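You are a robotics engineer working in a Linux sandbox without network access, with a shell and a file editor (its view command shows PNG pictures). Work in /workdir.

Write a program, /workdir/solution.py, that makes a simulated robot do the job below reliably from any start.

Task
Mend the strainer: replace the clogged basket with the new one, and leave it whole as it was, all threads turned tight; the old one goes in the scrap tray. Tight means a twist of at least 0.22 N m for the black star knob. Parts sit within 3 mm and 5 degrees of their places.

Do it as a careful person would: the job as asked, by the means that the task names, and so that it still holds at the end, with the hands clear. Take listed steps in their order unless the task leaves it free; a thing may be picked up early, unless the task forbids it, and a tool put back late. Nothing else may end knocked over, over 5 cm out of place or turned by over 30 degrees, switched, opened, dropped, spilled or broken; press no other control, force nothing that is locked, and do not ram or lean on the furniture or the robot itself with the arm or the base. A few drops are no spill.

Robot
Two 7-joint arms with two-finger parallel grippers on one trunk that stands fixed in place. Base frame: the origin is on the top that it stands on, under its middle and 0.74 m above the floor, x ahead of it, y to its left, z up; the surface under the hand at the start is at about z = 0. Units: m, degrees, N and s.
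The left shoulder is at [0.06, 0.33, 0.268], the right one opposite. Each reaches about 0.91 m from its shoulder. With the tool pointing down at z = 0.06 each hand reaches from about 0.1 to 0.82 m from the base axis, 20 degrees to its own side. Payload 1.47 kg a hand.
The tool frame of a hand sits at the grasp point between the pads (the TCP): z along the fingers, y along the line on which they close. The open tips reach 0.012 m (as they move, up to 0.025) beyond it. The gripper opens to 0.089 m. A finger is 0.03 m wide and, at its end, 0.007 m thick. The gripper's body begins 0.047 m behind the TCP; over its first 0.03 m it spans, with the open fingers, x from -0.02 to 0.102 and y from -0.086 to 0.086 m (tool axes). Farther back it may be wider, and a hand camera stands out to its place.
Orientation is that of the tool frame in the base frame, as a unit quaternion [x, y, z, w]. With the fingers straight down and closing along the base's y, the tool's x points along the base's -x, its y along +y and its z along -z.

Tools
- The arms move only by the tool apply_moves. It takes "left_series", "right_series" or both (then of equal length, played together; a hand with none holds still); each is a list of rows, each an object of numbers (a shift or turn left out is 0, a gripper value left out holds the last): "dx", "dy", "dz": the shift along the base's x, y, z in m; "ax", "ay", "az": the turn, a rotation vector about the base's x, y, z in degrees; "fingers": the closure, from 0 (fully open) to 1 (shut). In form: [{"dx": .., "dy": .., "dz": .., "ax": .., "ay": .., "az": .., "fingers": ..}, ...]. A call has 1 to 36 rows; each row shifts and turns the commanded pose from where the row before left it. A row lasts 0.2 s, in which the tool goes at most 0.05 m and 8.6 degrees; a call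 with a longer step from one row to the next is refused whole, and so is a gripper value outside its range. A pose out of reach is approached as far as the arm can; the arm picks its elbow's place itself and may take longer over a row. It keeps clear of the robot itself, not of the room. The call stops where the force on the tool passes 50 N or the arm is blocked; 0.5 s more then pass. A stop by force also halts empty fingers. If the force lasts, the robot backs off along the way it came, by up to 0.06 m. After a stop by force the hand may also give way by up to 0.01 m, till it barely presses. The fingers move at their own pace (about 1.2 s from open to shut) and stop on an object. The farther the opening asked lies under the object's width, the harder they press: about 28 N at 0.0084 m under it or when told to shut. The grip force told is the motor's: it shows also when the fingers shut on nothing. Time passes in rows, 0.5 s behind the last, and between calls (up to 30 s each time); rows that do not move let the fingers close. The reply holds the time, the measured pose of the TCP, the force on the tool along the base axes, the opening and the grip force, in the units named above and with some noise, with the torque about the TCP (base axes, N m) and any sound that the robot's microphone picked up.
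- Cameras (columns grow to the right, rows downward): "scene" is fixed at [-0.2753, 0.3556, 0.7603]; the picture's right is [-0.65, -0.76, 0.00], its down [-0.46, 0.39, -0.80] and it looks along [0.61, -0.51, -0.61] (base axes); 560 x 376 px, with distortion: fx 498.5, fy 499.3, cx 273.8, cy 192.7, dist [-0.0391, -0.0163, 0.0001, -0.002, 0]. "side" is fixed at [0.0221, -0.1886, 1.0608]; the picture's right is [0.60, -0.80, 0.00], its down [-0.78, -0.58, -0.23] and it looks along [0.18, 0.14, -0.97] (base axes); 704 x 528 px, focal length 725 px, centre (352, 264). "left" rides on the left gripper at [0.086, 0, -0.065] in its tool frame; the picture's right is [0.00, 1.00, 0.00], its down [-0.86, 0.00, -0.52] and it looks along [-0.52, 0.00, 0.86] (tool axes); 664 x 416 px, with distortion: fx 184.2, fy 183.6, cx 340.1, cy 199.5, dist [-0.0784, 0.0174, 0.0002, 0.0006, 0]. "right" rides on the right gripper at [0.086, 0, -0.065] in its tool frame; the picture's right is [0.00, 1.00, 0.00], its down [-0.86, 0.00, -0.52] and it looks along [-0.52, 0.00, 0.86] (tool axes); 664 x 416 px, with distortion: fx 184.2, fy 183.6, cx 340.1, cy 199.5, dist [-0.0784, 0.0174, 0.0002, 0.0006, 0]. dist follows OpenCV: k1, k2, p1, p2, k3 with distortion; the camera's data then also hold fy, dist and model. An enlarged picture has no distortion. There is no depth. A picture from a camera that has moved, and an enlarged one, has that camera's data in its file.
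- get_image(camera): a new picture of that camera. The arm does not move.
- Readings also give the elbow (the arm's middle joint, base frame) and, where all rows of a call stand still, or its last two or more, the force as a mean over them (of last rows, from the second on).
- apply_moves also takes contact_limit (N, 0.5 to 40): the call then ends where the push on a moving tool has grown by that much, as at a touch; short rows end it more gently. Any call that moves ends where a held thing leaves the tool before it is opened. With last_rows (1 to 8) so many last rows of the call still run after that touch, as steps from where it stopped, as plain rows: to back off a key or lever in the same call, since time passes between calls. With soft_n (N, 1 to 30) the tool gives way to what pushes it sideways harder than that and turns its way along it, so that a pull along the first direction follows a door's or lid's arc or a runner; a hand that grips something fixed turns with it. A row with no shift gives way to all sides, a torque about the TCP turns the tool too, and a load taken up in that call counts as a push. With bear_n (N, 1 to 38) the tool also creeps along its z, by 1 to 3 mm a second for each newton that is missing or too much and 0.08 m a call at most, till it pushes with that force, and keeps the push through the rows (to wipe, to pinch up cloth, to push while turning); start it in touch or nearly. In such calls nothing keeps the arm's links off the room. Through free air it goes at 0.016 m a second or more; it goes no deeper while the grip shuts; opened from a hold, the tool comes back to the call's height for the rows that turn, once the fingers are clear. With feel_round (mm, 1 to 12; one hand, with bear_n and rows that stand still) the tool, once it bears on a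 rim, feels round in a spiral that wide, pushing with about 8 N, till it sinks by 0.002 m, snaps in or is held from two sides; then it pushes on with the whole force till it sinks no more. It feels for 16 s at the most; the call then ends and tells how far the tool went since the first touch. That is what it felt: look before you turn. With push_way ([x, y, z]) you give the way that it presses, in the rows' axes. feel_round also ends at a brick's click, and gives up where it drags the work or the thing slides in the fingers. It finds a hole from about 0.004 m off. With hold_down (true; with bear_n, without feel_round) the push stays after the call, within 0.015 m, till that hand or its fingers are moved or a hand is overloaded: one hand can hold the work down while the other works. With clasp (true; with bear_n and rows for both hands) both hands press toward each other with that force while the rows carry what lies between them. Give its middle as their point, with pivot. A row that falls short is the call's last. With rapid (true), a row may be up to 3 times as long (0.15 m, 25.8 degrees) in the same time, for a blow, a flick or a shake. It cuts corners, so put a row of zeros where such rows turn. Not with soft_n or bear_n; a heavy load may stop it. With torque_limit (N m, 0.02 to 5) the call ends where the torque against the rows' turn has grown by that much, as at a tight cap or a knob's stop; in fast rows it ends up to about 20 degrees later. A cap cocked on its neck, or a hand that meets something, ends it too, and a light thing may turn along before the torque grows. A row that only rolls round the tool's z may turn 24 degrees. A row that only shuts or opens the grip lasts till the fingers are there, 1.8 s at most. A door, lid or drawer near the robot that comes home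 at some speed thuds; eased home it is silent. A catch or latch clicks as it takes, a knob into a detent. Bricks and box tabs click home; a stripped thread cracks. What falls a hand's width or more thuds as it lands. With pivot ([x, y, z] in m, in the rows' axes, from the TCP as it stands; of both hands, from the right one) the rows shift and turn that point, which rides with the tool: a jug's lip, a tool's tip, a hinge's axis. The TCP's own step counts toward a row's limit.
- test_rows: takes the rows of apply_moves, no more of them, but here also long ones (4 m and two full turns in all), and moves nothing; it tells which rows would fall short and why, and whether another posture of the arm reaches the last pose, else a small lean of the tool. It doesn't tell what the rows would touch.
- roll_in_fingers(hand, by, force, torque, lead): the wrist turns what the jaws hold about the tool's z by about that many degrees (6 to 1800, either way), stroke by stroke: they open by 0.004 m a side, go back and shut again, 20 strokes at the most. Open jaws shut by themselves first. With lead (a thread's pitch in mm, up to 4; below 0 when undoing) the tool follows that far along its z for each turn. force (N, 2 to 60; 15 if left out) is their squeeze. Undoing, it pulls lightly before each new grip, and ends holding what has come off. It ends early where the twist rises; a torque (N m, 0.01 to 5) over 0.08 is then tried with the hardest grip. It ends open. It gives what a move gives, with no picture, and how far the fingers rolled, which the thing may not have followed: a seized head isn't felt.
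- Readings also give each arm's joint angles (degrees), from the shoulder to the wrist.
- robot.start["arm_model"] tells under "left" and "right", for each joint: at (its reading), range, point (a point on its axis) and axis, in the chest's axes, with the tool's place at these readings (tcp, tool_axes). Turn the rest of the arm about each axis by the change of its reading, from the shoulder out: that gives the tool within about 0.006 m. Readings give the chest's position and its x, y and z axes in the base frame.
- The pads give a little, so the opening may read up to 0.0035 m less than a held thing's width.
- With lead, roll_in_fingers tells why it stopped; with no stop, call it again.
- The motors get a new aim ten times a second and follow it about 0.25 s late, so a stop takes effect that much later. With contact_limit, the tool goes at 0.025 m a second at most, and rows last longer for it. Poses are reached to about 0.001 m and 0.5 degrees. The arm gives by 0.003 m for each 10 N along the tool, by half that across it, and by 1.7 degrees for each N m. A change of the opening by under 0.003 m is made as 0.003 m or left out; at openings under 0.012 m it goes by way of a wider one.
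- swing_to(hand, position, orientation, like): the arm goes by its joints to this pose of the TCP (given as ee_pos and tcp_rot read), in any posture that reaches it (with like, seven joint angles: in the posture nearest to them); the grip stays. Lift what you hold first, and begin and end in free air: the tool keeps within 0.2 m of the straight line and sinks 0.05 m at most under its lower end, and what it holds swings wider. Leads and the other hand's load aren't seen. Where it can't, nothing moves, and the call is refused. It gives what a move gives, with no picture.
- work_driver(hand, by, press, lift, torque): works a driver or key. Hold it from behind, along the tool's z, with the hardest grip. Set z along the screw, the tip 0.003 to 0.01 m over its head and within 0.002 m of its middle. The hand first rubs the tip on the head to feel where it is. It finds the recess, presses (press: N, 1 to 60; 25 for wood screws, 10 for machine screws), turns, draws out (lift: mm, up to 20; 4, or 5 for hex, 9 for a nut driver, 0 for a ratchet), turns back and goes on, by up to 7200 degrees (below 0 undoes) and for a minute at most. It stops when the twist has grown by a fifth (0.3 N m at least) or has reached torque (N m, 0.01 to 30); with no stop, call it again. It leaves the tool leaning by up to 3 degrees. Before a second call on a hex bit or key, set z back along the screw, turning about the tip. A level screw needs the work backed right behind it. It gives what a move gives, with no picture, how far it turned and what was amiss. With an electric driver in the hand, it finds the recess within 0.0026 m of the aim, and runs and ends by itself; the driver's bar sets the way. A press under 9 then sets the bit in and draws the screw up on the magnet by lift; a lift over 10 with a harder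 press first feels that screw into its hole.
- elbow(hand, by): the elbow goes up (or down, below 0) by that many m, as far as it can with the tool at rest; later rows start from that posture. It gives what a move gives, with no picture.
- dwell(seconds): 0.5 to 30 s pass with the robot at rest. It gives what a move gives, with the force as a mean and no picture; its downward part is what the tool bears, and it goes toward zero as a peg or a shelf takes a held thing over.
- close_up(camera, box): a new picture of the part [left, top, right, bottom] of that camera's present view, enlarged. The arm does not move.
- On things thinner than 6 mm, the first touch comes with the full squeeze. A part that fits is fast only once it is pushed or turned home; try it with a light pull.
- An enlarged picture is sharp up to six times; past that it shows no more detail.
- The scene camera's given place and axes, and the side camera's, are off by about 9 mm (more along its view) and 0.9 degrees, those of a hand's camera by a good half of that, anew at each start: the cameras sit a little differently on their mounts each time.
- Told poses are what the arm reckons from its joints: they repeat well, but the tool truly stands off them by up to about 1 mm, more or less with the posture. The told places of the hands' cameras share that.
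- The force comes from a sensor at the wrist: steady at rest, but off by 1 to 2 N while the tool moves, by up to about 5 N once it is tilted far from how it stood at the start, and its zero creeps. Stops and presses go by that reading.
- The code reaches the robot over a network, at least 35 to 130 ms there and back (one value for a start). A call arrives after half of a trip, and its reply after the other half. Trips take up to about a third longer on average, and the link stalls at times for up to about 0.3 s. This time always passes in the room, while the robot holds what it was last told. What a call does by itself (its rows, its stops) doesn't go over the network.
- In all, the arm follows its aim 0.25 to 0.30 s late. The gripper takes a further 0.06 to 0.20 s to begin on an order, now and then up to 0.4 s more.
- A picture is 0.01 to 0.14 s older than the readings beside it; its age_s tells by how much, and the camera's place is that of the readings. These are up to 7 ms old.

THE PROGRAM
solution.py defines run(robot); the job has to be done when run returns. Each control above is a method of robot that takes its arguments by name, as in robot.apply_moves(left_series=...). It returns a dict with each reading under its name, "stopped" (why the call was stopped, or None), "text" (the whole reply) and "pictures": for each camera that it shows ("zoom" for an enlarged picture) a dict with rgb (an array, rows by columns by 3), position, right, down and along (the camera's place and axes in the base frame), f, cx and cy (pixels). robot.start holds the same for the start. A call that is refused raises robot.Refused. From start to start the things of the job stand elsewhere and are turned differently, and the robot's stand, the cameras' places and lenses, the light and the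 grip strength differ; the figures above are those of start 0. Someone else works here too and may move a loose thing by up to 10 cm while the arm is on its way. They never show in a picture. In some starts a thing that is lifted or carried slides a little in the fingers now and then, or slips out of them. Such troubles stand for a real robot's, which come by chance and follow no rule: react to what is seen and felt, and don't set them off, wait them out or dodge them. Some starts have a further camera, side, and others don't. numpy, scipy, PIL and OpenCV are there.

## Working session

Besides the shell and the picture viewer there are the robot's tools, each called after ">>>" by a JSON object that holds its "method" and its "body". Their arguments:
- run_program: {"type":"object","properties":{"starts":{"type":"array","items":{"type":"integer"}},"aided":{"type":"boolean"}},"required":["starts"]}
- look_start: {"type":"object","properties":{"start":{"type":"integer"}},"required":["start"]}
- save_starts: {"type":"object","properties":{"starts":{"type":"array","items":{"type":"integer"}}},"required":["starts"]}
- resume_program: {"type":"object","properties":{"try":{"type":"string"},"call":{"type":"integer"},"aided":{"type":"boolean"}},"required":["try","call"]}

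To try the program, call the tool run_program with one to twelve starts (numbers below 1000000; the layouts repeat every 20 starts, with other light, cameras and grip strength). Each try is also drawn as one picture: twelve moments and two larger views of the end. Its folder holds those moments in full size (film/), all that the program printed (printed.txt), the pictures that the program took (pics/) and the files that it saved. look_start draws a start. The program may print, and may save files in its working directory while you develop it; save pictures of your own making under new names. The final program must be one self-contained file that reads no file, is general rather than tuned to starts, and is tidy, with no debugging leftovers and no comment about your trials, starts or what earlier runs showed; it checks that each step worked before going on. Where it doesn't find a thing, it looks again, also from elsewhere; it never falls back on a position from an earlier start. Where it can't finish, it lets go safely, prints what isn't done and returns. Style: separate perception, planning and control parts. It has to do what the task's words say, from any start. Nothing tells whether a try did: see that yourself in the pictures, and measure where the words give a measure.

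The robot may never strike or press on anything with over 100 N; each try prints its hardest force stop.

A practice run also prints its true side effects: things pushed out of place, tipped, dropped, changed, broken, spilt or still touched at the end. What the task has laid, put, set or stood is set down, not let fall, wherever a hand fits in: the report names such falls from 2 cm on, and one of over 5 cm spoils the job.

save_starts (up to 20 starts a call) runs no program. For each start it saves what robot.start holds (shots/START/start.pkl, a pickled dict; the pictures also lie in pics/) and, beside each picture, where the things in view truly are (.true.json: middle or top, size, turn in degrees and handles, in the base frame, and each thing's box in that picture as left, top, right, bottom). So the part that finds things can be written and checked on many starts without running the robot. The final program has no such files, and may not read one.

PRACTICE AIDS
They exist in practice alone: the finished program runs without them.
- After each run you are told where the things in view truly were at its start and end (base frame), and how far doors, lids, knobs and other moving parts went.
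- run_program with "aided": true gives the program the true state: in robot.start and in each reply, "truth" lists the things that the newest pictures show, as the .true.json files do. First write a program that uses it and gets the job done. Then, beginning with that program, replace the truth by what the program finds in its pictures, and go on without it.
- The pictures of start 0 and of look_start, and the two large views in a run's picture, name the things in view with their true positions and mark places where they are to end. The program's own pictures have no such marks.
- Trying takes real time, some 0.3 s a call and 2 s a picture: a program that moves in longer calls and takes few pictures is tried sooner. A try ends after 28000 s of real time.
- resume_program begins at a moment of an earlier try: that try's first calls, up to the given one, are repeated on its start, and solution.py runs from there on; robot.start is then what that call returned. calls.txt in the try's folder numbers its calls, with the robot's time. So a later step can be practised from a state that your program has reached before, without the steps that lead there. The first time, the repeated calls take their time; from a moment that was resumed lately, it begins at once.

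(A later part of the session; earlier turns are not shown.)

```bash
cd /workdir; cat src/3_planning.py
```

```text
# ----------------------------------------------------------------------------------------------
# Planning: grips, places and routes. Choices are lists of (cost, tool pose), the cheapest first.
# ----------------------------------------------------------------------------------------------

FLANGE, WRIST_OFFSET, UPPER_ARM, FOREARM, LINK_RADIUS = 0.247, 0.076, 0.298, 0.351, 0.06
TRUNK_FRONT = 0.1
TWIST_RANGE = 160
LEAN_RANGE = (-30, 60)
LEANS = (0, -15, 15, -30, 30, 45, 60)
SELF_RIGHTING = 20
ALL_YAWS = np.arange(0, 360, 15)
HEADROOM = 0.025
LOOKOUT_HEIGHT, SWING_HEIGHT = 0.30, 0.42
IMPOSSIBLE = 100
REGRIP_COST, DRAG_COST, NOVELTY_COST = 2.5, 2.0, 2.0
DRAG_LIFT = 0.003
WORST_CROWDING = 14


def cheapest_first(choices):
    return sorted((choice for choice in choices if choice[0] < IMPOSSIBLE), key=lambda choice: choice[0])


def least_cost(choices):
    return choices[0][0] if choices else IMPOSSIBLE


def effort(start, end):
    """A small cost that favours the nearer of two choices that are otherwise alike."""
    return level_distance(start.p, end.p) + np.linalg.norm(turn_between(start.R, end.R)) / 400


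def kinship(one, other):
    """The cost of turning the hand as it was turned at a bump, or only of closing along the same line."""
    angle, parallel = np.linalg.norm(turn_between(one, other)), abs(one[:, 1] @ other[:, 1])
    return 2 * ramp(angle, 70, 20) + 3 * ramp(parallel, 0.7, 0.95)


def novelty(holds, tool):
    """The cost of holding a part otherwise than before at that place, so that it goes back as it came off."""
    turns = [abs(wrap(old.yaw - tool.yaw)) for old in holds if level_distance(old.p, tool.p) < 0.02]
    return NOVELTY_COST * (min(turns, default=0) > 7)


@cache
def hand_points(gap):
    """Points on the outside of the hand (tool frame); the first eight are the finger tips."""
    tip, both = finger_tip(gap), np.array([-1, 1])
    return np.vstack([lattice(0.012 * both, [*gap / 2 * both, *(gap / 2 + 0.008) * both], [tip]),
                      lattice(0.018 * both, (gap / 2 + 0.035) * both, [tip - 0.035]),
                      lattice(0.02 * both, steps(0.084, 0.021), [-0.047]),
                      lattice([0.05, 0.075, 0.1], 0.02 * both, [-0.047]),
                      lattice([0.1], 0.02 * both, [-0.09]),
                      *[0.045 * CIRCLE[::4] - back * UP for back in (0.09, 0.14, 0.19, 0.24)]])


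@cache
def outline_points(kind):
    edges = shape_of(kind).edges[:, :3]
    outline = np.unique(np.round(edges / 0.012), axis=0, return_index=True)[1]
    return edges[outline[::1 + len(outline) // 60]]


def loaded_points(part, held):
    return np.vstack([hand_points(opening_for(part.grip_width)), held(outline_points(part.kind))])


def arm_points(shoulder, positions, rotation):
    """For each TCP position, points under the arm's links, and how far the wrist is from the shoulder."""
    axis = rotation[:, 2]
    flange = positions - FLANGE * axis - shoulder
    wrist = flange - WRIST_OFFSET * unit(flange - (flange @ axis)[:, None] * axis)
    stretch = np.linalg.norm(wrist, axis=1, keepdims=True)
    along = np.clip((UPPER_ARM ** 2 - FOREARM ** 2 + stretch ** 2) / (2 * stretch), -UPPER_ARM, UPPER_ARM)
    way = unit(wrist)
    elbow = along * way + np.sqrt(UPPER_ARM ** 2 - along ** 2) * unit(UP - way[:, 2:] * way)
    links = [0.7 * elbow] + [elbow + share * (wrist - elbow) for share in np.linspace(0, 1, 8)]
    return np.stack(links, axis=1) + shoulder - LINK_RADIUS * UP, stretch[:, 0]


@cache
def robot_body(side):
    """The trunk, this arm's pedestal and the other arm at rest."""
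    return [(Shape(drum(0.03, 0, 0.6, ANY)), Pose())] + [
        (Shape(drum(*((0.06, 0, 0.33) if name == side else (0.11, 0, 1.0)), ANY)), Pose(shoulder * (1 - UP)))
        for name, shoulder in SHOULDERS.items()]


def home_pose(side):
    return tool_pose(SHOULDERS[side] * [1, 0.9, 0] + [0.27, 0, SWING_HEIGHT], 0)


def contorted(side, tool, joints, elbow):
    """Whether the arm has left the posture that the plans count on: wrist bent down, elbow high."""
    planned = arm_points(SHOULDERS[side], tool.p[None], tool.R)[0][0, 1] + LINK_RADIUS * UP
    return joints[5] < 0 or elbow[2] < planned[2] - 0.06


def swing_starts(side, tool):
    """High poses from which the arm may swing home by its joints."""
    home, above = home_pose(side).p, tool.at_height(SWING_HEIGHT).p
    return [(0, tool_pose(place, yaw, lean)) for place in (home, above, (home + above) / 2)
            for yaw, lean in ((0, 0), (tool.yaw, 0), (tool.yaw, tool.lean))]


def standing(pose):
    return pose.tilt < 20


def lying(pose):
    return 20 <= pose.tilt <= 160


def grip_width(part, pose):
    return part.grip_width if standing(pose) else 2 * part.radius


def opening_for(width):
    return min(round(width + 0.025, 3), FULL_GAP)


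def open_gap(part, pose):
    return opening_for(grip_width(part, pose))


def grip_pose(part, pose, yaw, lean=0):
    """The tool pose that has the part between the pads, with the tips clear of what it rests on."""
    rotation = tool_pose(0 * UP, yaw, lean).R
    height, depth = (part.grip, PAD_MIDDLE) if standing(pose) else (part.waist, PAD_MIDDLE / 2)
    tool = Pose(pose(height * UP) - depth * rotation[:, 2], rotation)
    floor = pose(shape_of(part.kind).edges[:, :3])[:, 2].min() + part.ledge * standing(pose)
    return tool.raised(max(0, floor + 0.002 - tool(hand_points(grip_width(part, pose))[:8])[:, 2].min()))


def upright_lean(held):
    """The lean of the tool at which the held part is upright."""
    return np.degrees(np.arctan2(held.axis[0], -held.axis[2]))


def way_to_set_down(part, held):
    """The tool's lean, and the part's tilt thereafter, for the most upright way in which it stays."""
    wanted = upright_lean(held)
    for tilt in (0, *FALLEN_TILTS.get(part.kind, ())):
        lean = wanted - np.sign(wanted) * tilt
        if abs(lean - np.clip(lean, *LEAN_RANGE)) < SELF_RIGHTING:
            break
    return np.clip(lean, *LEAN_RANGE), tilt


def squared_in_hand(part, pose, tool):
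    """The part's pose in the tool frame once the fingers have shut on it and centred it."""
    held, height = tool.inverse() @ pose, part.grip if standing(pose) else part.waist
    return Pose(held(height * UP) * [1, 0, 1], tool_pose(0 * UP, 0, upright_lean(held)).R.T) @ Pose(-height * UP)


def seat_yaws(part, site):
    """The tool's yaws over the strainer: along the bar, or with the hand between the studs."""
    return site.yaw + (np.array([0, 180]) if part is BAR else np.arange(45, 360, 90))


def grip_yaws(part, pose):
    if lying(pose):
        return heading(pose.axis) + np.array([0, 180])
    return ALL_YAWS if part.kind in ROUND_KINDS else pose.yaw + np.arange(0, 360, 180 if part is BAR else 60)


def grip_options(part, pose, yaws, leans):
    """The grips on a part; those with which a fallen one can be set upright come cheaper."""
    for yaw, lean in product(yaws, leans):
        tool = grip_pose(part, pose, yaw, lean)
        held = tool.inverse() @ pose
        final_lean, tilt = way_to_set_down(part, held)
        yield abs(lean) / 40 + (abs(upright_lean(held) - final_lean) + tilt) / 20, tool


def spare_holds(part, pose):
    """Other ways to pinch a lying part, towards its ends or end to end: (tool pose, width)."""
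    yaws, points = grip_yaws(part, pose), pose(shape_of(part.kind).edges[:, :3])
    tools = [grip_pose(part, pose, yaw).shifted(offset * toward(yaw)) for yaw in yaws for offset in steps(0.072, 0.018)]
    for tool in tools + [grip_pose(part, pose, yaw + 90, lean) for yaw in yaws for lean in LEANS]:
        x, y, _ = tool.inverse()(points).T
        middle, whole = y[np.abs(x) < 0.008], y[np.abs(x) < 0.018]
        if len(middle) and np.ptp(whole) < min(np.ptp(middle) + 0.003, FULL_GAP - 0.012):
            yield tool.shifted(tool.R[:, 1] * (whole.max() + whole.min()) / 2), np.ptp(whole)


class Planner:
    """Weighs the poses and routes of one arm among the obstacles."""
    MARGINS = {0.005: 3.0, 0.02: 1.0, 0.04: 0.3}

    def __init__(self, ground, things, side):
        self.ground, self.side, self.shoulder = ground, side, SHOULDERS[side]
        self.top = np.maximum(ground.height, ground.relief(things))
        solid = np.maximum(self.top, ground.relief(robot_body(side)))
        self.maps = [(self.grown(solid, margin), weight) for margin, weight in self.MARGINS.items()]

    def grown(self, heights, margin):
        size = 2 * round(margin / self.ground.CELL) + 1
        return cv2.dilate(heights, cv2.getStructuringElement(cv2.MORPH_ELLIPSE, (size, size)))

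    def azimuth(self, position):
        return heading((position - self.shoulder).T)

    def strain(self, positions, rotation, links, stretch):
        """For each TCP position, the cost of nearing the arm's limits, the other arm or the room behind."""
        elbow, wrist = links[:, 1], links[:, -1]
        hinge = unit(np.cross(UP, wrist - self.shoulder))
        bend = np.degrees(np.arctan2(np.sum(np.cross(wrist - elbow, rotation[:, 2]) * hinge, axis=1),
                                     (wrist - elbow) @ rotation[:, 2]))
        elbow_back = np.sum((self.shoulder - elbow) * np.cross(hinge, UP), axis=1)
        other_shoulder = self.shoulder * [1, -1, 1]
        apart = np.linalg.norm((positions - FLANGE * rotation[:, 2] - other_shoulder)[:, :2], axis=1)
        twist = np.abs(wrap(heading(rotation[:, 0]) - self.azimuth(positions)))
        return (2 * ramp(stretch, 0.59, 0.645) ** 2 + 8 * ramp(stretch, 0.22, 0.1) + 4 * ramp(bend, 35, 10)
                + 10 * ramp(elbow_back, 0.15, 0.2) + 8 * ramp(apart, 0.23, 0.195) + twist / 500
                + IMPOSSIBLE * ((stretch > 0.642) | (twist > TWIST_RANGE)))

    def costs(self, positions, rotation, points):
        """For each TCP position, the cost of crowding the obstacles, of strain, and of repeating a bump."""
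        links, stretch = arm_points(self.shoulder, positions, rotation)
        body = np.concatenate([positions[:, None] + points @ rotation.T, links], axis=1)
        cells = self.ground.cells(body)
        crowding = sum(weight * np.sqrt(ramp(heights[cells] - body[..., 2], 0.001, 0.02).sum(axis=1))
                       for heights, weight in self.maps)
        repeats = sum((np.linalg.norm(positions - bump.p, axis=1) < 0.025) * kinship(bump.R, rotation)
                      for bump in self.ground.bumps)
        return (crowding + IMPOSSIBLE * (crowding > WORST_CROWDING) + repeats
                + self.strain(positions, rotation, links, stretch))

    def cost(self, tool, points):
        return self.costs(tool.p[None], tool.R, points)[0]

    def grips(self, part, pose, yaws, leans):
        hand = hand_points(open_gap(part, pose))
        options = grip_options(part, pose, yaws, leans)
        return cheapest_first((cost + self.cost(tool, hand), tool) for cost, tool in options)

    def drags(self, part, pose):
        """Ways to draw a part to where it can be gripped, with the cost of that: (cost, tool pose, width, shift)."""
        shifts = np.array([length * toward(angle) for length in (0.03, 0.06, 0.1) for angle in range(0, 360, 30)])
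        grips = np.min([cost + self.costs(tool.p + shifts, tool.R, hand_points(open_gap(part, pose)))
                        for cost, tool in grip_options(part, pose, grip_yaws(part, pose), LEANS)], axis=0)
        choices = []
        for tool, width in spare_holds(part, pose):
            hand = hand_points(opening_for(width))
            moving = np.vstack([hand, (tool.inverse() @ pose)(outline_points(part.kind))])
            way = sum(self.costs(tool.p + DRAG_LIFT * UP + shifts * k / 3, tool.R, moving) for k in (1, 2, 3)) / 6
            total = self.cost(tool, hand) + abs(tool.lean) / 40 + way + 5 * np.linalg.norm(shifts, axis=1) + grips
            choices.append((total.min(), tool, width, shifts[total.argmin()]))
        return cheapest_first(choices)

    def placings(self, part, held, places, costs, yaws):
        """The tool poses that set the held part down at the places: upright, or ready to be set so."""
        (lean, tilt), points, choices = way_to_set_down(part, held), loaded_points(part, held), []
        for yaw in yaws:
            rotation = tool_pose(0 * UP, yaw, lean).R
            rest = resting(shape_of(part.kind), rotation @ held.R)
            positions = places + rest.p - rotation @ held.p
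            total = costs + self.costs(positions, rotation, points)
            if tilt:
                again = grip_pose(part, rest, heading(rest.axis), LEAN_RANGE[0])
                total += np.minimum(self.costs(places + again.p, again.R, hand_points(FULL_GAP)), WORST_CROWDING)
            choices += [(total[i], Pose(positions[i], rotation)) for i in np.argsort(total)[:1]]
        return cheapest_first(choices)

    def room(self, places):
        """How far the bare table reaches round each place."""
        return ndimage.distance_transform_edt(self.top < 0.01)[self.ground.cells(places)] * self.ground.CELL

    def lookouts(self, point, twist):
        """Tool poses from which the camera looks down on the point, as nearly as the arm gets there."""
        offsets = lattice(steps(0.36, 0.04), steps(0.36, 0.04), [0])
        positions = np.array([point[0], point[1], LOOKOUT_HEIGHT]) + offsets
        unseen = self.grown(self.ground.height, 0.02) > self.ground.LEVELS[-1]
        points, choices = hand_points(FULL_GAP), []
        for extra in (0, -30, 30):
            rotation = tool_pose(0 * UP, self.azimuth(point) + twist + extra).R
            over_unseen = unseen[self.ground.cells(positions[:, None] + points @ rotation.T)].any(axis=1)
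            total = self.costs(positions, rotation, points) + 25 * np.linalg.norm(offsets, axis=1) + 8 * over_unseen
            choices += [(total[i] + abs(extra) / 60, Pose(positions[i], rotation)) for i in np.argsort(total)[:40:8]]
        return cheapest_first(choices)

    def strokes(self, knob, pose):
        """The spans of yaw through which the hand can turn a knob: (cost, lowest yaw, span)."""
        azimuth = self.azimuth(pose.p)
        yaws = azimuth + wrap(pose.yaw - azimuth, 60) + steps(180, 10)
        costs = np.array([self.cost(grip_pose(knob, pose, yaw), hand_points(open_gap(knob, pose)))
                          + IMPOSSIBLE * (abs(yaw - azimuth) > TWIST_RANGE) for yaw in yaws])
        return cheapest_first((costs[i:i + 1 + span // 10].max() + (240 - span) / 80, yaws[i], span)
                              for span in (240, 180, 120) for i in range(0, len(yaws) - span // 10, 6))

    def routes(self, start, end, points):
        """Ways to a clear height over the end, each of them a lift and a flight that keeps low.

        A leaning hand comes upright for a long twist.
        """
        first, last = (np.array([self.azimuth(tool.p), level_distance(tool.p, self.shoulder),
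                                 wrap(tool.yaw - self.azimuth(tool.p)), tool.lean]) for tool in (start, end))
        count = 2 + int(level_distance(start.p, end.p) / 0.02 + np.abs(last - first)[2:].max() / 8)
        even = np.linspace(0, 1, count)
        early, late = np.clip(2 * even, 0, 1), np.clip(2 * even - 1, 0, 1)
        heights, choices = self.grown(self.top, 0.025), []
        for travel, turning, penalty in ((even, even, 0), (late, early, 0.5), (early, late, 0.5)):
            values = first + (last - first) * np.column_stack([travel, travel, turning, turning])
            values[:, 3] *= 1 - ramp(abs(last[2] - first[2]), 45, 100) * ramp(np.abs(turning - 0.5), 0.5, 0.2)
            poses = [tool_pose(self.shoulder * (1 - UP) + radius * toward(azimuth), azimuth + twist, lean)
                     for azimuth, radius, twist, lean in values]
            needs = np.array([(heights[self.ground.cells(body)] - body[:, 2]).max() + HEADROOM
                              for body in (pose(points) for pose in poses)])
            needs = np.maximum(needs, start.p[2] + even * min(end.p[2] - start.p[2], 0))
            needs[-1] = max(needs[-1], end.p[2])
            apart = np.abs(np.subtract.outer(np.arange(count), np.arange(count)))
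            levels = (needs - 0.03 * np.maximum(apart - 1, 0)).max(axis=1)
            flight = [pose.at_height(level) for pose, level in zip(poses, levels)]
            cost = penalty + 10 * levels.mean() + max(self.cost(pose, points) % IMPOSSIBLE for pose in flight)
            choices.append((cost, [[start.at_height(levels[0])], [*flight, end.at_height(needs[-1])]]))
        return [legs for _, legs in cheapest_first(choices)]


class Goal:
    """Where a part is to be set down and by which hands.

    The tool may lean by max_lean for it, and the part may touch down too early by slack.
    """
    sides, yaws, max_lean, slack = tuple(SHOULDERS), ALL_YAWS, 180, 0.012

    def __init__(self, scene, part):
        self.scene, self.part, self.misses, self.stopovers = scene, part, 0, []

    @property
    def regrip_cost(self):
        return REGRIP_COST * (1 + len(self.stopovers))

    def obstacles(self):
        return self.scene.things(self.part)

    def note_miss(self, tool, place):
        self.misses += 1
        self.scene.ground.bumps.append(tool)

    def wants_new_grip(self):
        """After two misses with one grip, the part is better set down and taken anew."""
        wanted = self.misses >= 2
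        self.misses *= not wanted
        return wanted

    def placings(self, side, held):
        if side not in self.sides or abs(upright_lean(held)) > self.max_lean:
            return []
        planner = Planner(self.scene.ground, self.obstacles(), side)
        return planner.placings(self.part, held, *self.places(planner), self.yaws)

    def prospects(self):
        """The cost of setting the part down, for each hand and lean that it may be taken with."""
        return {(side, lean): abs(lean) / 40 + least_cost(self.placings(
            side, grip_pose(self.part, Pose(), 0, lean).inverse())) for side in SHOULDERS for lean in LEANS}

    def direct_placings(self, side, held):
        """The placings that are no worse than taking the part anew in another way."""
        limit = min(self.prospects().values()) + self.regrip_cost
        return cheapest_first((cost + novelty(self.scene.holds[self.part], tool), tool)
                              for cost, tool in self.placings(side, held) if cost < limit)


class SeatGoal(Goal):
    max_lean, slack = 12, 0.0025

    def __init__(self, scene, part, side):
        super().__init__(scene, part)
        self.sides, self.yaws, self.place = (side,), seat_yaws(part, scene.site), scene.seat(part).p

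    def obstacles(self):
        return self.scene.things(self.part, strainer=False)

    def places(self, planner):
        return self.place[None], np.zeros(1)

    def reached(self):
        return self.part in self.scene.felt_home and self.scene.seated(self.part)


class StudGoal(SeatGoal):
    """A knob goes on where the thread begins, with the wrist wound up for the first stroke."""
    max_lean = 3

    def __init__(self, scene, knob, side, yaw):
        super().__init__(scene, knob, side)
        self.yaws, self.place[2] = [yaw], THREAD_START


class TrayGoal(Goal):
    max_lean = 50

    def places(self, planner):
        offsets = lattice(steps(0.03, 0.015), steps(0.02, 0.01), [TRAY_FLOOR])
        return self.scene.poses[TRAY](offsets), 20 * np.linalg.norm(offsets, axis=1)

    def obstacles(self):
        return self.scene.things(self.part, TRAY)

    def reached(self):
        middle = self.scene.poses[self.part](self.part.height / 2 * UP)
        return self.scene.over_tray(middle, -0.015) and middle[2] < TRAY_SIZE[2] + 0.01


class TableGoal(Goal):
    """A free place near the strainer, from which these hands can take the part again."""

    def __init__(self, scene, part, takers, tried=()):
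        super().__init__(scene, part)
        self.takers, self.tried = takers, tried

    def places(self, planner):
        places = self.scene.site(lattice(steps(0.36, 0.02), steps(0.36, 0.02), [0]))
        room = planner.room(places) - min(self.part.radius, 0.06)
        distance = np.linalg.norm(places - self.scene.seat(self.part).p * (1 - UP), axis=1)
        barred = self.scene.over_tray(places) | (places[:, 0] < TRUNK_FRONT)
        costs = 6 * distance + 6 * ramp(room, 0.06, 0) ** 2 + IMPOSSIBLE * barred
        for side in self.takers:
            reach = np.linalg.norm((places - SHOULDERS[side])[:, :2], axis=1)
            costs += 3 * ramp(reach, 0.58, 0.70) + 3 * ramp(reach, 0.32, 0.22)
        for place in self.tried:
            costs += 3 * ramp(np.linalg.norm(places - place, axis=1), 0.12, 0.04)
        best = np.argsort(costs)[:300]
        return places[best], costs[best]

    def note_miss(self, tool, place):
        self.scene.ground.block(Shape(drum(self.part.radius, 0, 0.04, ANY)), Pose(place))

    def prospects(self):
        return dict.fromkeys(product(SHOULDERS, LEANS), 0)

    def direct_placings(self, side, held):
        return self.placings(side, held)

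    def reached(self):
        return not self.scene.on_strainer(self.part)


def choose_grips(scene, part, goal, sides, busy_side):
    """The hand to take the part with, and its grips, with a view to where the part has to go."""
    pose, mounted = scene.poses[part], scene.on_strainer(part)
    prospects = goal.prospects()
    by_regrip = min(prospects.values()) + goal.regrip_cost
    yaws, leans = (seat_yaws(part, scene.site), [0]) if mounted else (grip_yaws(part, pose), LEANS)
    choices = {}
    for side in sides:
        planner = Planner(scene.ground, scene.things(part, strainer=not mounted), side)
        choices[side] = cheapest_first(
            (cost + (side != busy_side) + novelty(scene.holds[part], tool)
             + min(prospects[side, round(tool.lean)], by_regrip) * standing(pose), tool)
            for cost, tool in planner.grips(part, pose, yaws, leans))
    side = min(sides, key=lambda name: least_cost(choices[name]))
    return side, choices[side]


def choose_drags(scene, part, busy_side):
    """The ways to draw a part clear that beat gripping it where it is: (cost, side, tool pose, width, shift)."""
    pose = scene.poses[part]
    if scene.on_strainer(part) or not (lying(pose) or part is BAR):
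        return []
    planners = [Planner(scene.ground, scene.things(part), side) for side in SHOULDERS]
    at_once = min(least_cost(planner.grips(part, pose, grip_yaws(part, pose), LEANS)) for planner in planners)
    return cheapest_first((cost + (planner.side != busy_side), planner.side, *drag) for planner in planners
                          for cost, *drag in planner.drags(part, pose) if cost + DRAG_COST < at_once)


def choose_main_side(scene):
    """The hand that works on the strainer."""
    def cost(side):
        planner = Planner(scene.ground, scene.things(strainer=False), side)
        total = sum(least_cost(planner.strokes(knob, scene.seat(knob))) for knob in KNOBS)
        total += least_cost(planner.grips(OLD_BASKET, scene.seat(OLD_BASKET), seat_yaws(OLD_BASKET, scene.site), [0]))
        for part in {NEW_BASKET, TRAY} & set(scene.poses):
            planner = Planner(scene.ground, scene.things(part), side)
            total += min(least_cost(planner.grips(NEW_BASKET, scene.poses[part], ALL_YAWS, [0])), REGRIP_COST)
        return total

    return min(SHOULDERS, key=cost)


def search_lookouts(centre):
    """(point, twist) for a search that begins at the centre and widens."""
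    return [(centre, twist) for twist in (0, 130, -130)] + [
        (centre + 0.25 * toward(angle), twist) for angle in range(0, 360, 90) for twist in (-80, 80)]
```

View /workdir/runs/026_start549/film.png

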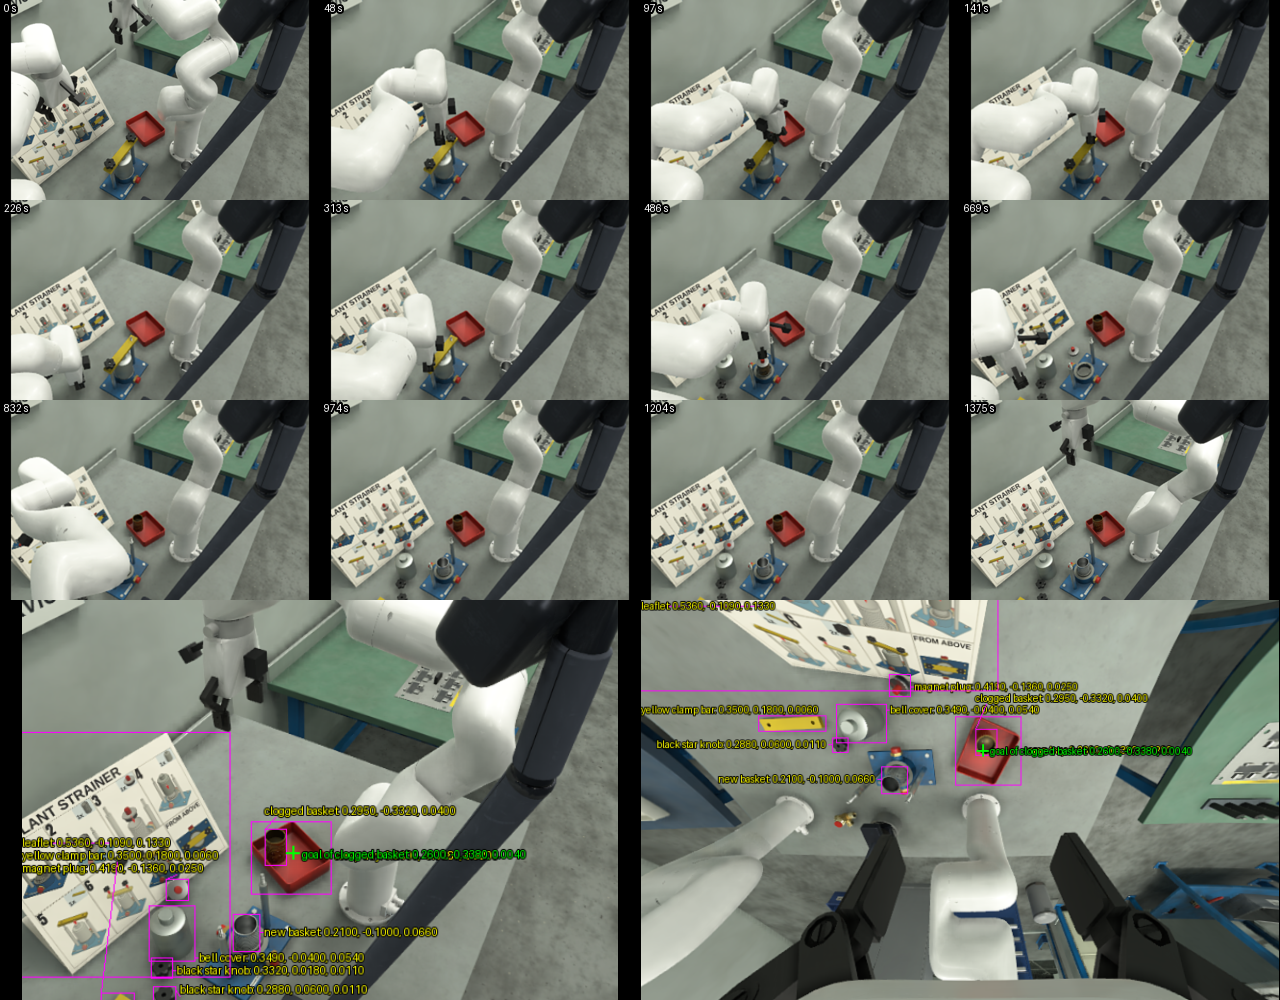

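```bash
cd /workdir; cat src/1_model.py src/4_control.py
```

```text
"""Replace the clogged basket of the coolant strainer.

The strainer is taken apart (knobs, bar, bell, plug), the clogged basket goes in the scrap tray,
and the strainer is built up again round the new basket, as its leaflet shows.

Parts of this file: geometry and dimensions, perception, planning, control, the job.
Lengths are in m, angles in degrees, and poses in the robot's base frame unless noted.
"""
from collections import Counter, defaultdict
from contextlib import suppress
from dataclasses import dataclass
from functools import cache, cached_property, partial
from itertools import product

import cv2
import numpy as np
from scipy import ndimage
from scipy.spatial.transform import Rotation

# ----------------------------------------------------------------------------------------------
# Geometry
# ----------------------------------------------------------------------------------------------

UP = np.array([0.0, 0.0, 1.0])


def wrap(angle, period=360):
    return (angle + period / 2) % period - period / 2


def heading(vector):
    return np.degrees(np.arctan2(vector[1], vector[0]))


def toward(angle):
    return np.array([np.cos(np.radians(angle)), np.sin(np.radians(angle)), 0.0])


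def turn(rotation_vector):
    return Rotation.from_rotvec(rotation_vector, degrees=True).as_matrix()


def turn_between(start, end):
    return Rotation.from_matrix(end @ start.T).as_rotvec(degrees=True)


def swing(start, end):
    """The rotation vector of the smallest turn that takes one unit vector to another."""
    axis = np.cross(start, end)
    size = np.linalg.norm(axis)
    return axis * np.degrees(np.arctan2(size, start @ end)) / max(size, 1e-9)


def level_distance(a, b):
    return float(np.hypot(a[0] - b[0], a[1] - b[1]))


class Pose:
    """A rigid frame: position p and rotation matrix R."""

    def __init__(self, p=(0, 0, 0), R=None):
        self.p = np.array(p, float)
        self.R = np.eye(3) if R is None else R

    def __matmul__(self, other):
        return Pose(self.p + self.R @ other.p, self.R @ other.R)

    def __call__(self, points):
        return np.asarray(points) @ self.R.T + self.p

    def inverse(self):
        return Pose(-self.R.T @ self.p, self.R.T)

    def shifted(self, shift):
        return Pose(self.p + shift, self.R)

    def raised(self, height):
        return self.shifted(height * UP)

    def at_height(self, z):
        return self.raised(z - self.p[2])

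    @property
    def axis(self):
        return self.R[:, 2]

    @property
    def yaw(self):
        return heading(self.R[:, 0])

    @property
    def lean(self):
        return np.degrees(np.arctan2(self.R[2, 0], -self.R[2, 2]))

    @property
    def tilt(self):
        return np.degrees(np.arccos(np.clip(self.R[2, 2], -1, 1)))


def upright(position, yaw=0.0):
    return Pose(position, turn(yaw * UP))


def tool_pose(position, yaw, lean=0.0):
    """Fingers down, camera side towards yaw; a positive lean points the fingers that way too."""
    return Pose(position, turn(yaw * UP) @ turn([0, -lean, 0]) @ np.diag([1.0, -1.0, -1.0]))


# ----------------------------------------------------------------------------------------------
# Dimensions
# ----------------------------------------------------------------------------------------------

STUD_OFFSET = 0.064
STUD_TOP = 0.177
THREAD_PITCH = 0.00125
THREAD_START = 0.172
BASE_SIZE = (0.1837, 0.1095, 0.008)
TRAY_SIZE = (0.15, 0.12, 0.04)
TRAY_FLOOR = 0.004
FULL_GAP = 0.089
PAD_MIDDLE = 0.012
SHOULDERS = {'left': np.array([0.06, 0.33, 0.268]), 'right': np.array([0.06, -0.33, 0.268])}


def finger_tip(gap):
    """How far the finger tips reach beyond the TCP at this opening."""
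    return float(np.interp(gap, [0.035, 0.055, 0.072, FULL_GAP], [0.025, 0.0223, 0.0185, 0.012]))


@dataclass(frozen=True)
class Part:
    """A loose part. Its frame stands at the middle of its foot, with z along its axis.

    It is gripped at the height grip when it stands, with the finger tips over the height ledge,
    and at the height waist when it has fallen.
    """
    name: str
    kind: str
    height: float
    radius: float
    grip: float
    grip_width: float
    waist: float
    seat: tuple
    ledge: float = 0.0


KNOBS = (Part('first knob', 'knob', 0.022, 0.018, 0.0155, 0.0325, 0.015, (-STUD_OFFSET, 0, 0.164)),
         Part('second knob', 'knob', 0.022, 0.018, 0.0155, 0.0325, 0.015, (STUD_OFFSET, 0, 0.164)))
BAR = Part('clamp bar', 'bar', 0.012, 0.085, 0.015, 0.030, 0.006, (0, 0, 0.152))
BELL = Part('bell cover', 'bell', 0.108, 0.036, 0.063, 0.072, 0.055, (0, 0, 0.044))
PLUG = Part('magnet plug', 'plug', 0.035, 0.023, 0.032, 0.0156, 0.0153, (0, 0, 0.088), ledge=0.017)
OLD_BASKET = Part('clogged basket', 'old basket', 0.072, 0.023, 0.052, 0.046, 0.036, (0, 0, 0.030))
NEW_BASKET = Part('new basket', 'new basket', 0.072, 0.023, 0.052, 0.046, 0.036, (0, 0, 0.030))
TRAY = Part('scrap tray', 'tray', TRAY_SIZE[2], 0.096, 0, 0, 0, ())

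ROUND_KINDS = ('bell', 'plug', 'old basket', 'new basket')
FALLEN_TILTS = {'knob': (55, 90, 180), 'plug': (73, 131, 180), 'bell': (90,), 'old basket': (90, 180),
                'new basket': (90, 180)}


class Trouble(Exception):
    """The job can't go on."""


class Setback(Exception):
    """A step didn't work and may be tried again."""


class Halted(Setback):
    """A move ended short of its aim."""


class Lost(Setback):
    """A part isn't where it was thought to be."""

    def __init__(self, part):
        super().__init__(f'the {part.name} was not where it should be')
        self.part = part


# ----------------------------------------------------------------------------------------------
# Control: one arm with its gripper and camera
# ----------------------------------------------------------------------------------------------

MAX_ROWS = 36
FREE_STEP, CARRY_STEP, FEEL_STEP = 0.03, 0.02, 0.004
TURN_STEP, ROLL_STEP = 8.2, 24
ROLLING_GAP = 0.046
FREE_FORCE, MAX_KNOCKS = 16, 2
STILL = {}


def rows_along(poses, step, turn_step=TURN_STEP):
    """Rows that lead through the poses at an even pace."""
    changes = np.array([np.r_[b.p - a.p, turn_between(a.R, b.R)] for a, b in zip(poses, poses[1:])])
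    spans = np.linalg.norm(changes.reshape(-1, 2, 3) / [[step], [turn_step]], axis=2).max(axis=1)
    ends = np.cumsum(spans + 1e-9)
    rows, before = [], poses[0]
    for mark in np.linspace(0, ends[-1], int(ends[-1]) + 2)[1:]:
        i = min(np.searchsorted(ends, mark), len(ends) - 1)
        change = changes[i] * (1 - (ends[i] - mark) / (spans[i] + 1e-9))
        pose = Pose(poses[i].p + change[:3], turn(change[3:]) @ poses[i].R)
        values = np.r_[pose.p - before.p, turn_between(before.R, pose.R)]
        rows.append(dict(zip(('dx', 'dy', 'dz', 'ax', 'ay', 'az'), values.tolist())))
        before = pose
    return rows


def roll_rows(angle, rise=0.0):
    count = max(1, int(np.ceil(abs(angle) / ROLL_STEP)))
    return [{'az': float(angle / count), 'dz': float(rise / count)}] * count


def fingers_row(gap):
    return {'fingers': float(np.clip(1 - gap / FULL_GAP, 0, 1))}


class Arm:
    def __init__(self, robot, side):
        self.robot, self.side, self.reply = robot, side, robot.start
        self.lens, self.calibrated = Lens(), False
        self.first_view = self.as_view(robot.start['pictures'][side])
        self.load = self.held = None
        self.knocks = 0

    def reading(self, name):
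        return np.array(self.reply[f'{self.side}_{name}'], float)

    @property
    def tool(self):
        return Pose(self.reading('ee_pos'), Rotation.from_quat(self.reading('tcp_rot')).as_matrix())

    @property
    def gap(self):
        return float(self.reading('finger_gap'))

    @property
    def contorted(self):
        return contorted(self.side, self.tool, self.reading('joint angles'), self.reading('elbow'))

    def as_view(self, picture):
        return View(picture, self.lens, self.tool, self.gap)

    def view(self):
        return self.as_view(self.robot.get_image(camera=self.side)['pictures'][self.side])

    def zoom(self, points, margin):
        """An enlarged picture of the points with a margin (m) round them."""
        sample = self.first_view
        pixels = sample.project(points, self.tool @ sample.tool.inverse() @ sample.camera)
        low, high = np.clip(pixels.min(axis=0), 0, sample.size), np.clip(pixels.max(axis=0), 0, sample.size)
        pad = margin * sample.focal[0] / np.linalg.norm(points.mean(axis=0) - self.tool(0.08 * toward(0) - 0.06 * UP))
        half = sample.size / 2 * np.clip(((high - low + 2 * pad) / sample.size).max(), 1 / 6, 1)
        middle = np.clip((low + high) / 2, half, sample.size - half)
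        box = np.rint(np.r_[middle - half, middle + half]).astype(int).tolist()
        return self.as_view(self.robot.close_up(camera=self.side, box=box)['pictures']['zoom'])

    def play(self, rows, **limits):
        """Runs the rows, and tells whether one of the limits given ended them."""
        for first in range(0, len(rows), MAX_ROWS):
            self.reply = self.robot.apply_moves(**{f'{self.side}_series': rows[first:first + MAX_ROWS]}, **limits)
            stop = self.reply['stopped'] or ''
            if self.load and ('left the tool' in stop or self.gap < 0.005):
                raise Lost(self.load)
            if limits and stop:
                return True
            self.knocks += 'passed its limit' in stop
            if stop and self.knocks > MAX_KNOCKS:
                raise Trouble('the hand keeps running into something')
            if stop or 'out of reach' in self.reply['text']:
                raise Halted(stop or 'a pose was out of reach')
        return False

    def reaches(self, poses):
        """Whether the arm could go through these poses."""
        rows = next(rows for rows in (rows_along([self.tool, *poses], 0.03 * k, 12 * k) for k in range(1, 20))
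                    if len(rows) <= MAX_ROWS)
        try:
            return 'would fall short' not in self.robot.test_rows(**{f'{self.side}_series': rows})['text']
        except self.robot.Refused:
            return False

    def follow(self, legs, gap=None):
        """Goes through each list of poses in turn; the fingers take up the gap after the first."""
        rows, start = [], self.tool
        for leg in legs:
            rows += rows_along([start, *leg], CARRY_STEP if self.load else FREE_STEP)
            rows.append(STILL if gap is None else fingers_row(gap))
            start = leg[-1]
        self.play(rows)
        for _ in range(2):
            tool = self.tool
            if np.linalg.norm(self.reading('wrist_force')) > FREE_FORCE:
                raise Halted('the hand met something on its way')
            if np.linalg.norm(start.p - tool.p) > 4e-4 or np.linalg.norm(turn_between(tool.R, start.R)) > 0.3:
                self.play(rows_along([tool, start], CARRY_STEP))

    def feel_to(self, pose, force):
        """Goes slowly to the pose, and tells whether a touch ended the move."""
        return self.play(rows_along([self.tool, pose], FEEL_STEP), contact_limit=force)

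    def feel_round(self):
        """Bears lightly on the rim that the load has met, and circles till it sinks in."""
        self.play([STILL, STILL], bear_n=6, feel_round=2.5)

    def set_gap(self, gap):
        self.play([fingers_row(gap)])

    def regrip(self, angle, position):
        """Lets go of a knob, rolls back round it by the angle and grips it again at the position."""
        pose = tool_pose(position, self.tool.yaw + angle)
        self.play([fingers_row(ROLLING_GAP), *roll_rows(angle)])
        self.play([*rows_along([self.tool, pose], FEEL_STEP), STILL, fingers_row(0)])

    def release(self, gap):
        self.load = self.held = None
        self.set_gap(gap)

    def swing(self, pose, joints):
        try:
            self.reply = self.robot.swing_to(hand=self.side, position=pose.p.tolist(), like=joints,
                                             orientation=Rotation.from_matrix(pose.R).as_quat().tolist())
        except self.robot.Refused as refusal:
            raise Setback(f'the {self.side} arm could not swing: {refusal}') from refusal

    def swing_home(self):
        self.swing(home_pose(self.side), [0, -20, 0, 120, 0, 80, 0])

    def swing_to_rest(self):
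        """Stands the arm upright over its shoulder, out of the other's way."""
        self.swing(tool_pose(SHOULDERS[self.side] + [0.111, 0, 0.897], 0, 155), [0, -10, 0, 35, 0, 0, 0])
```

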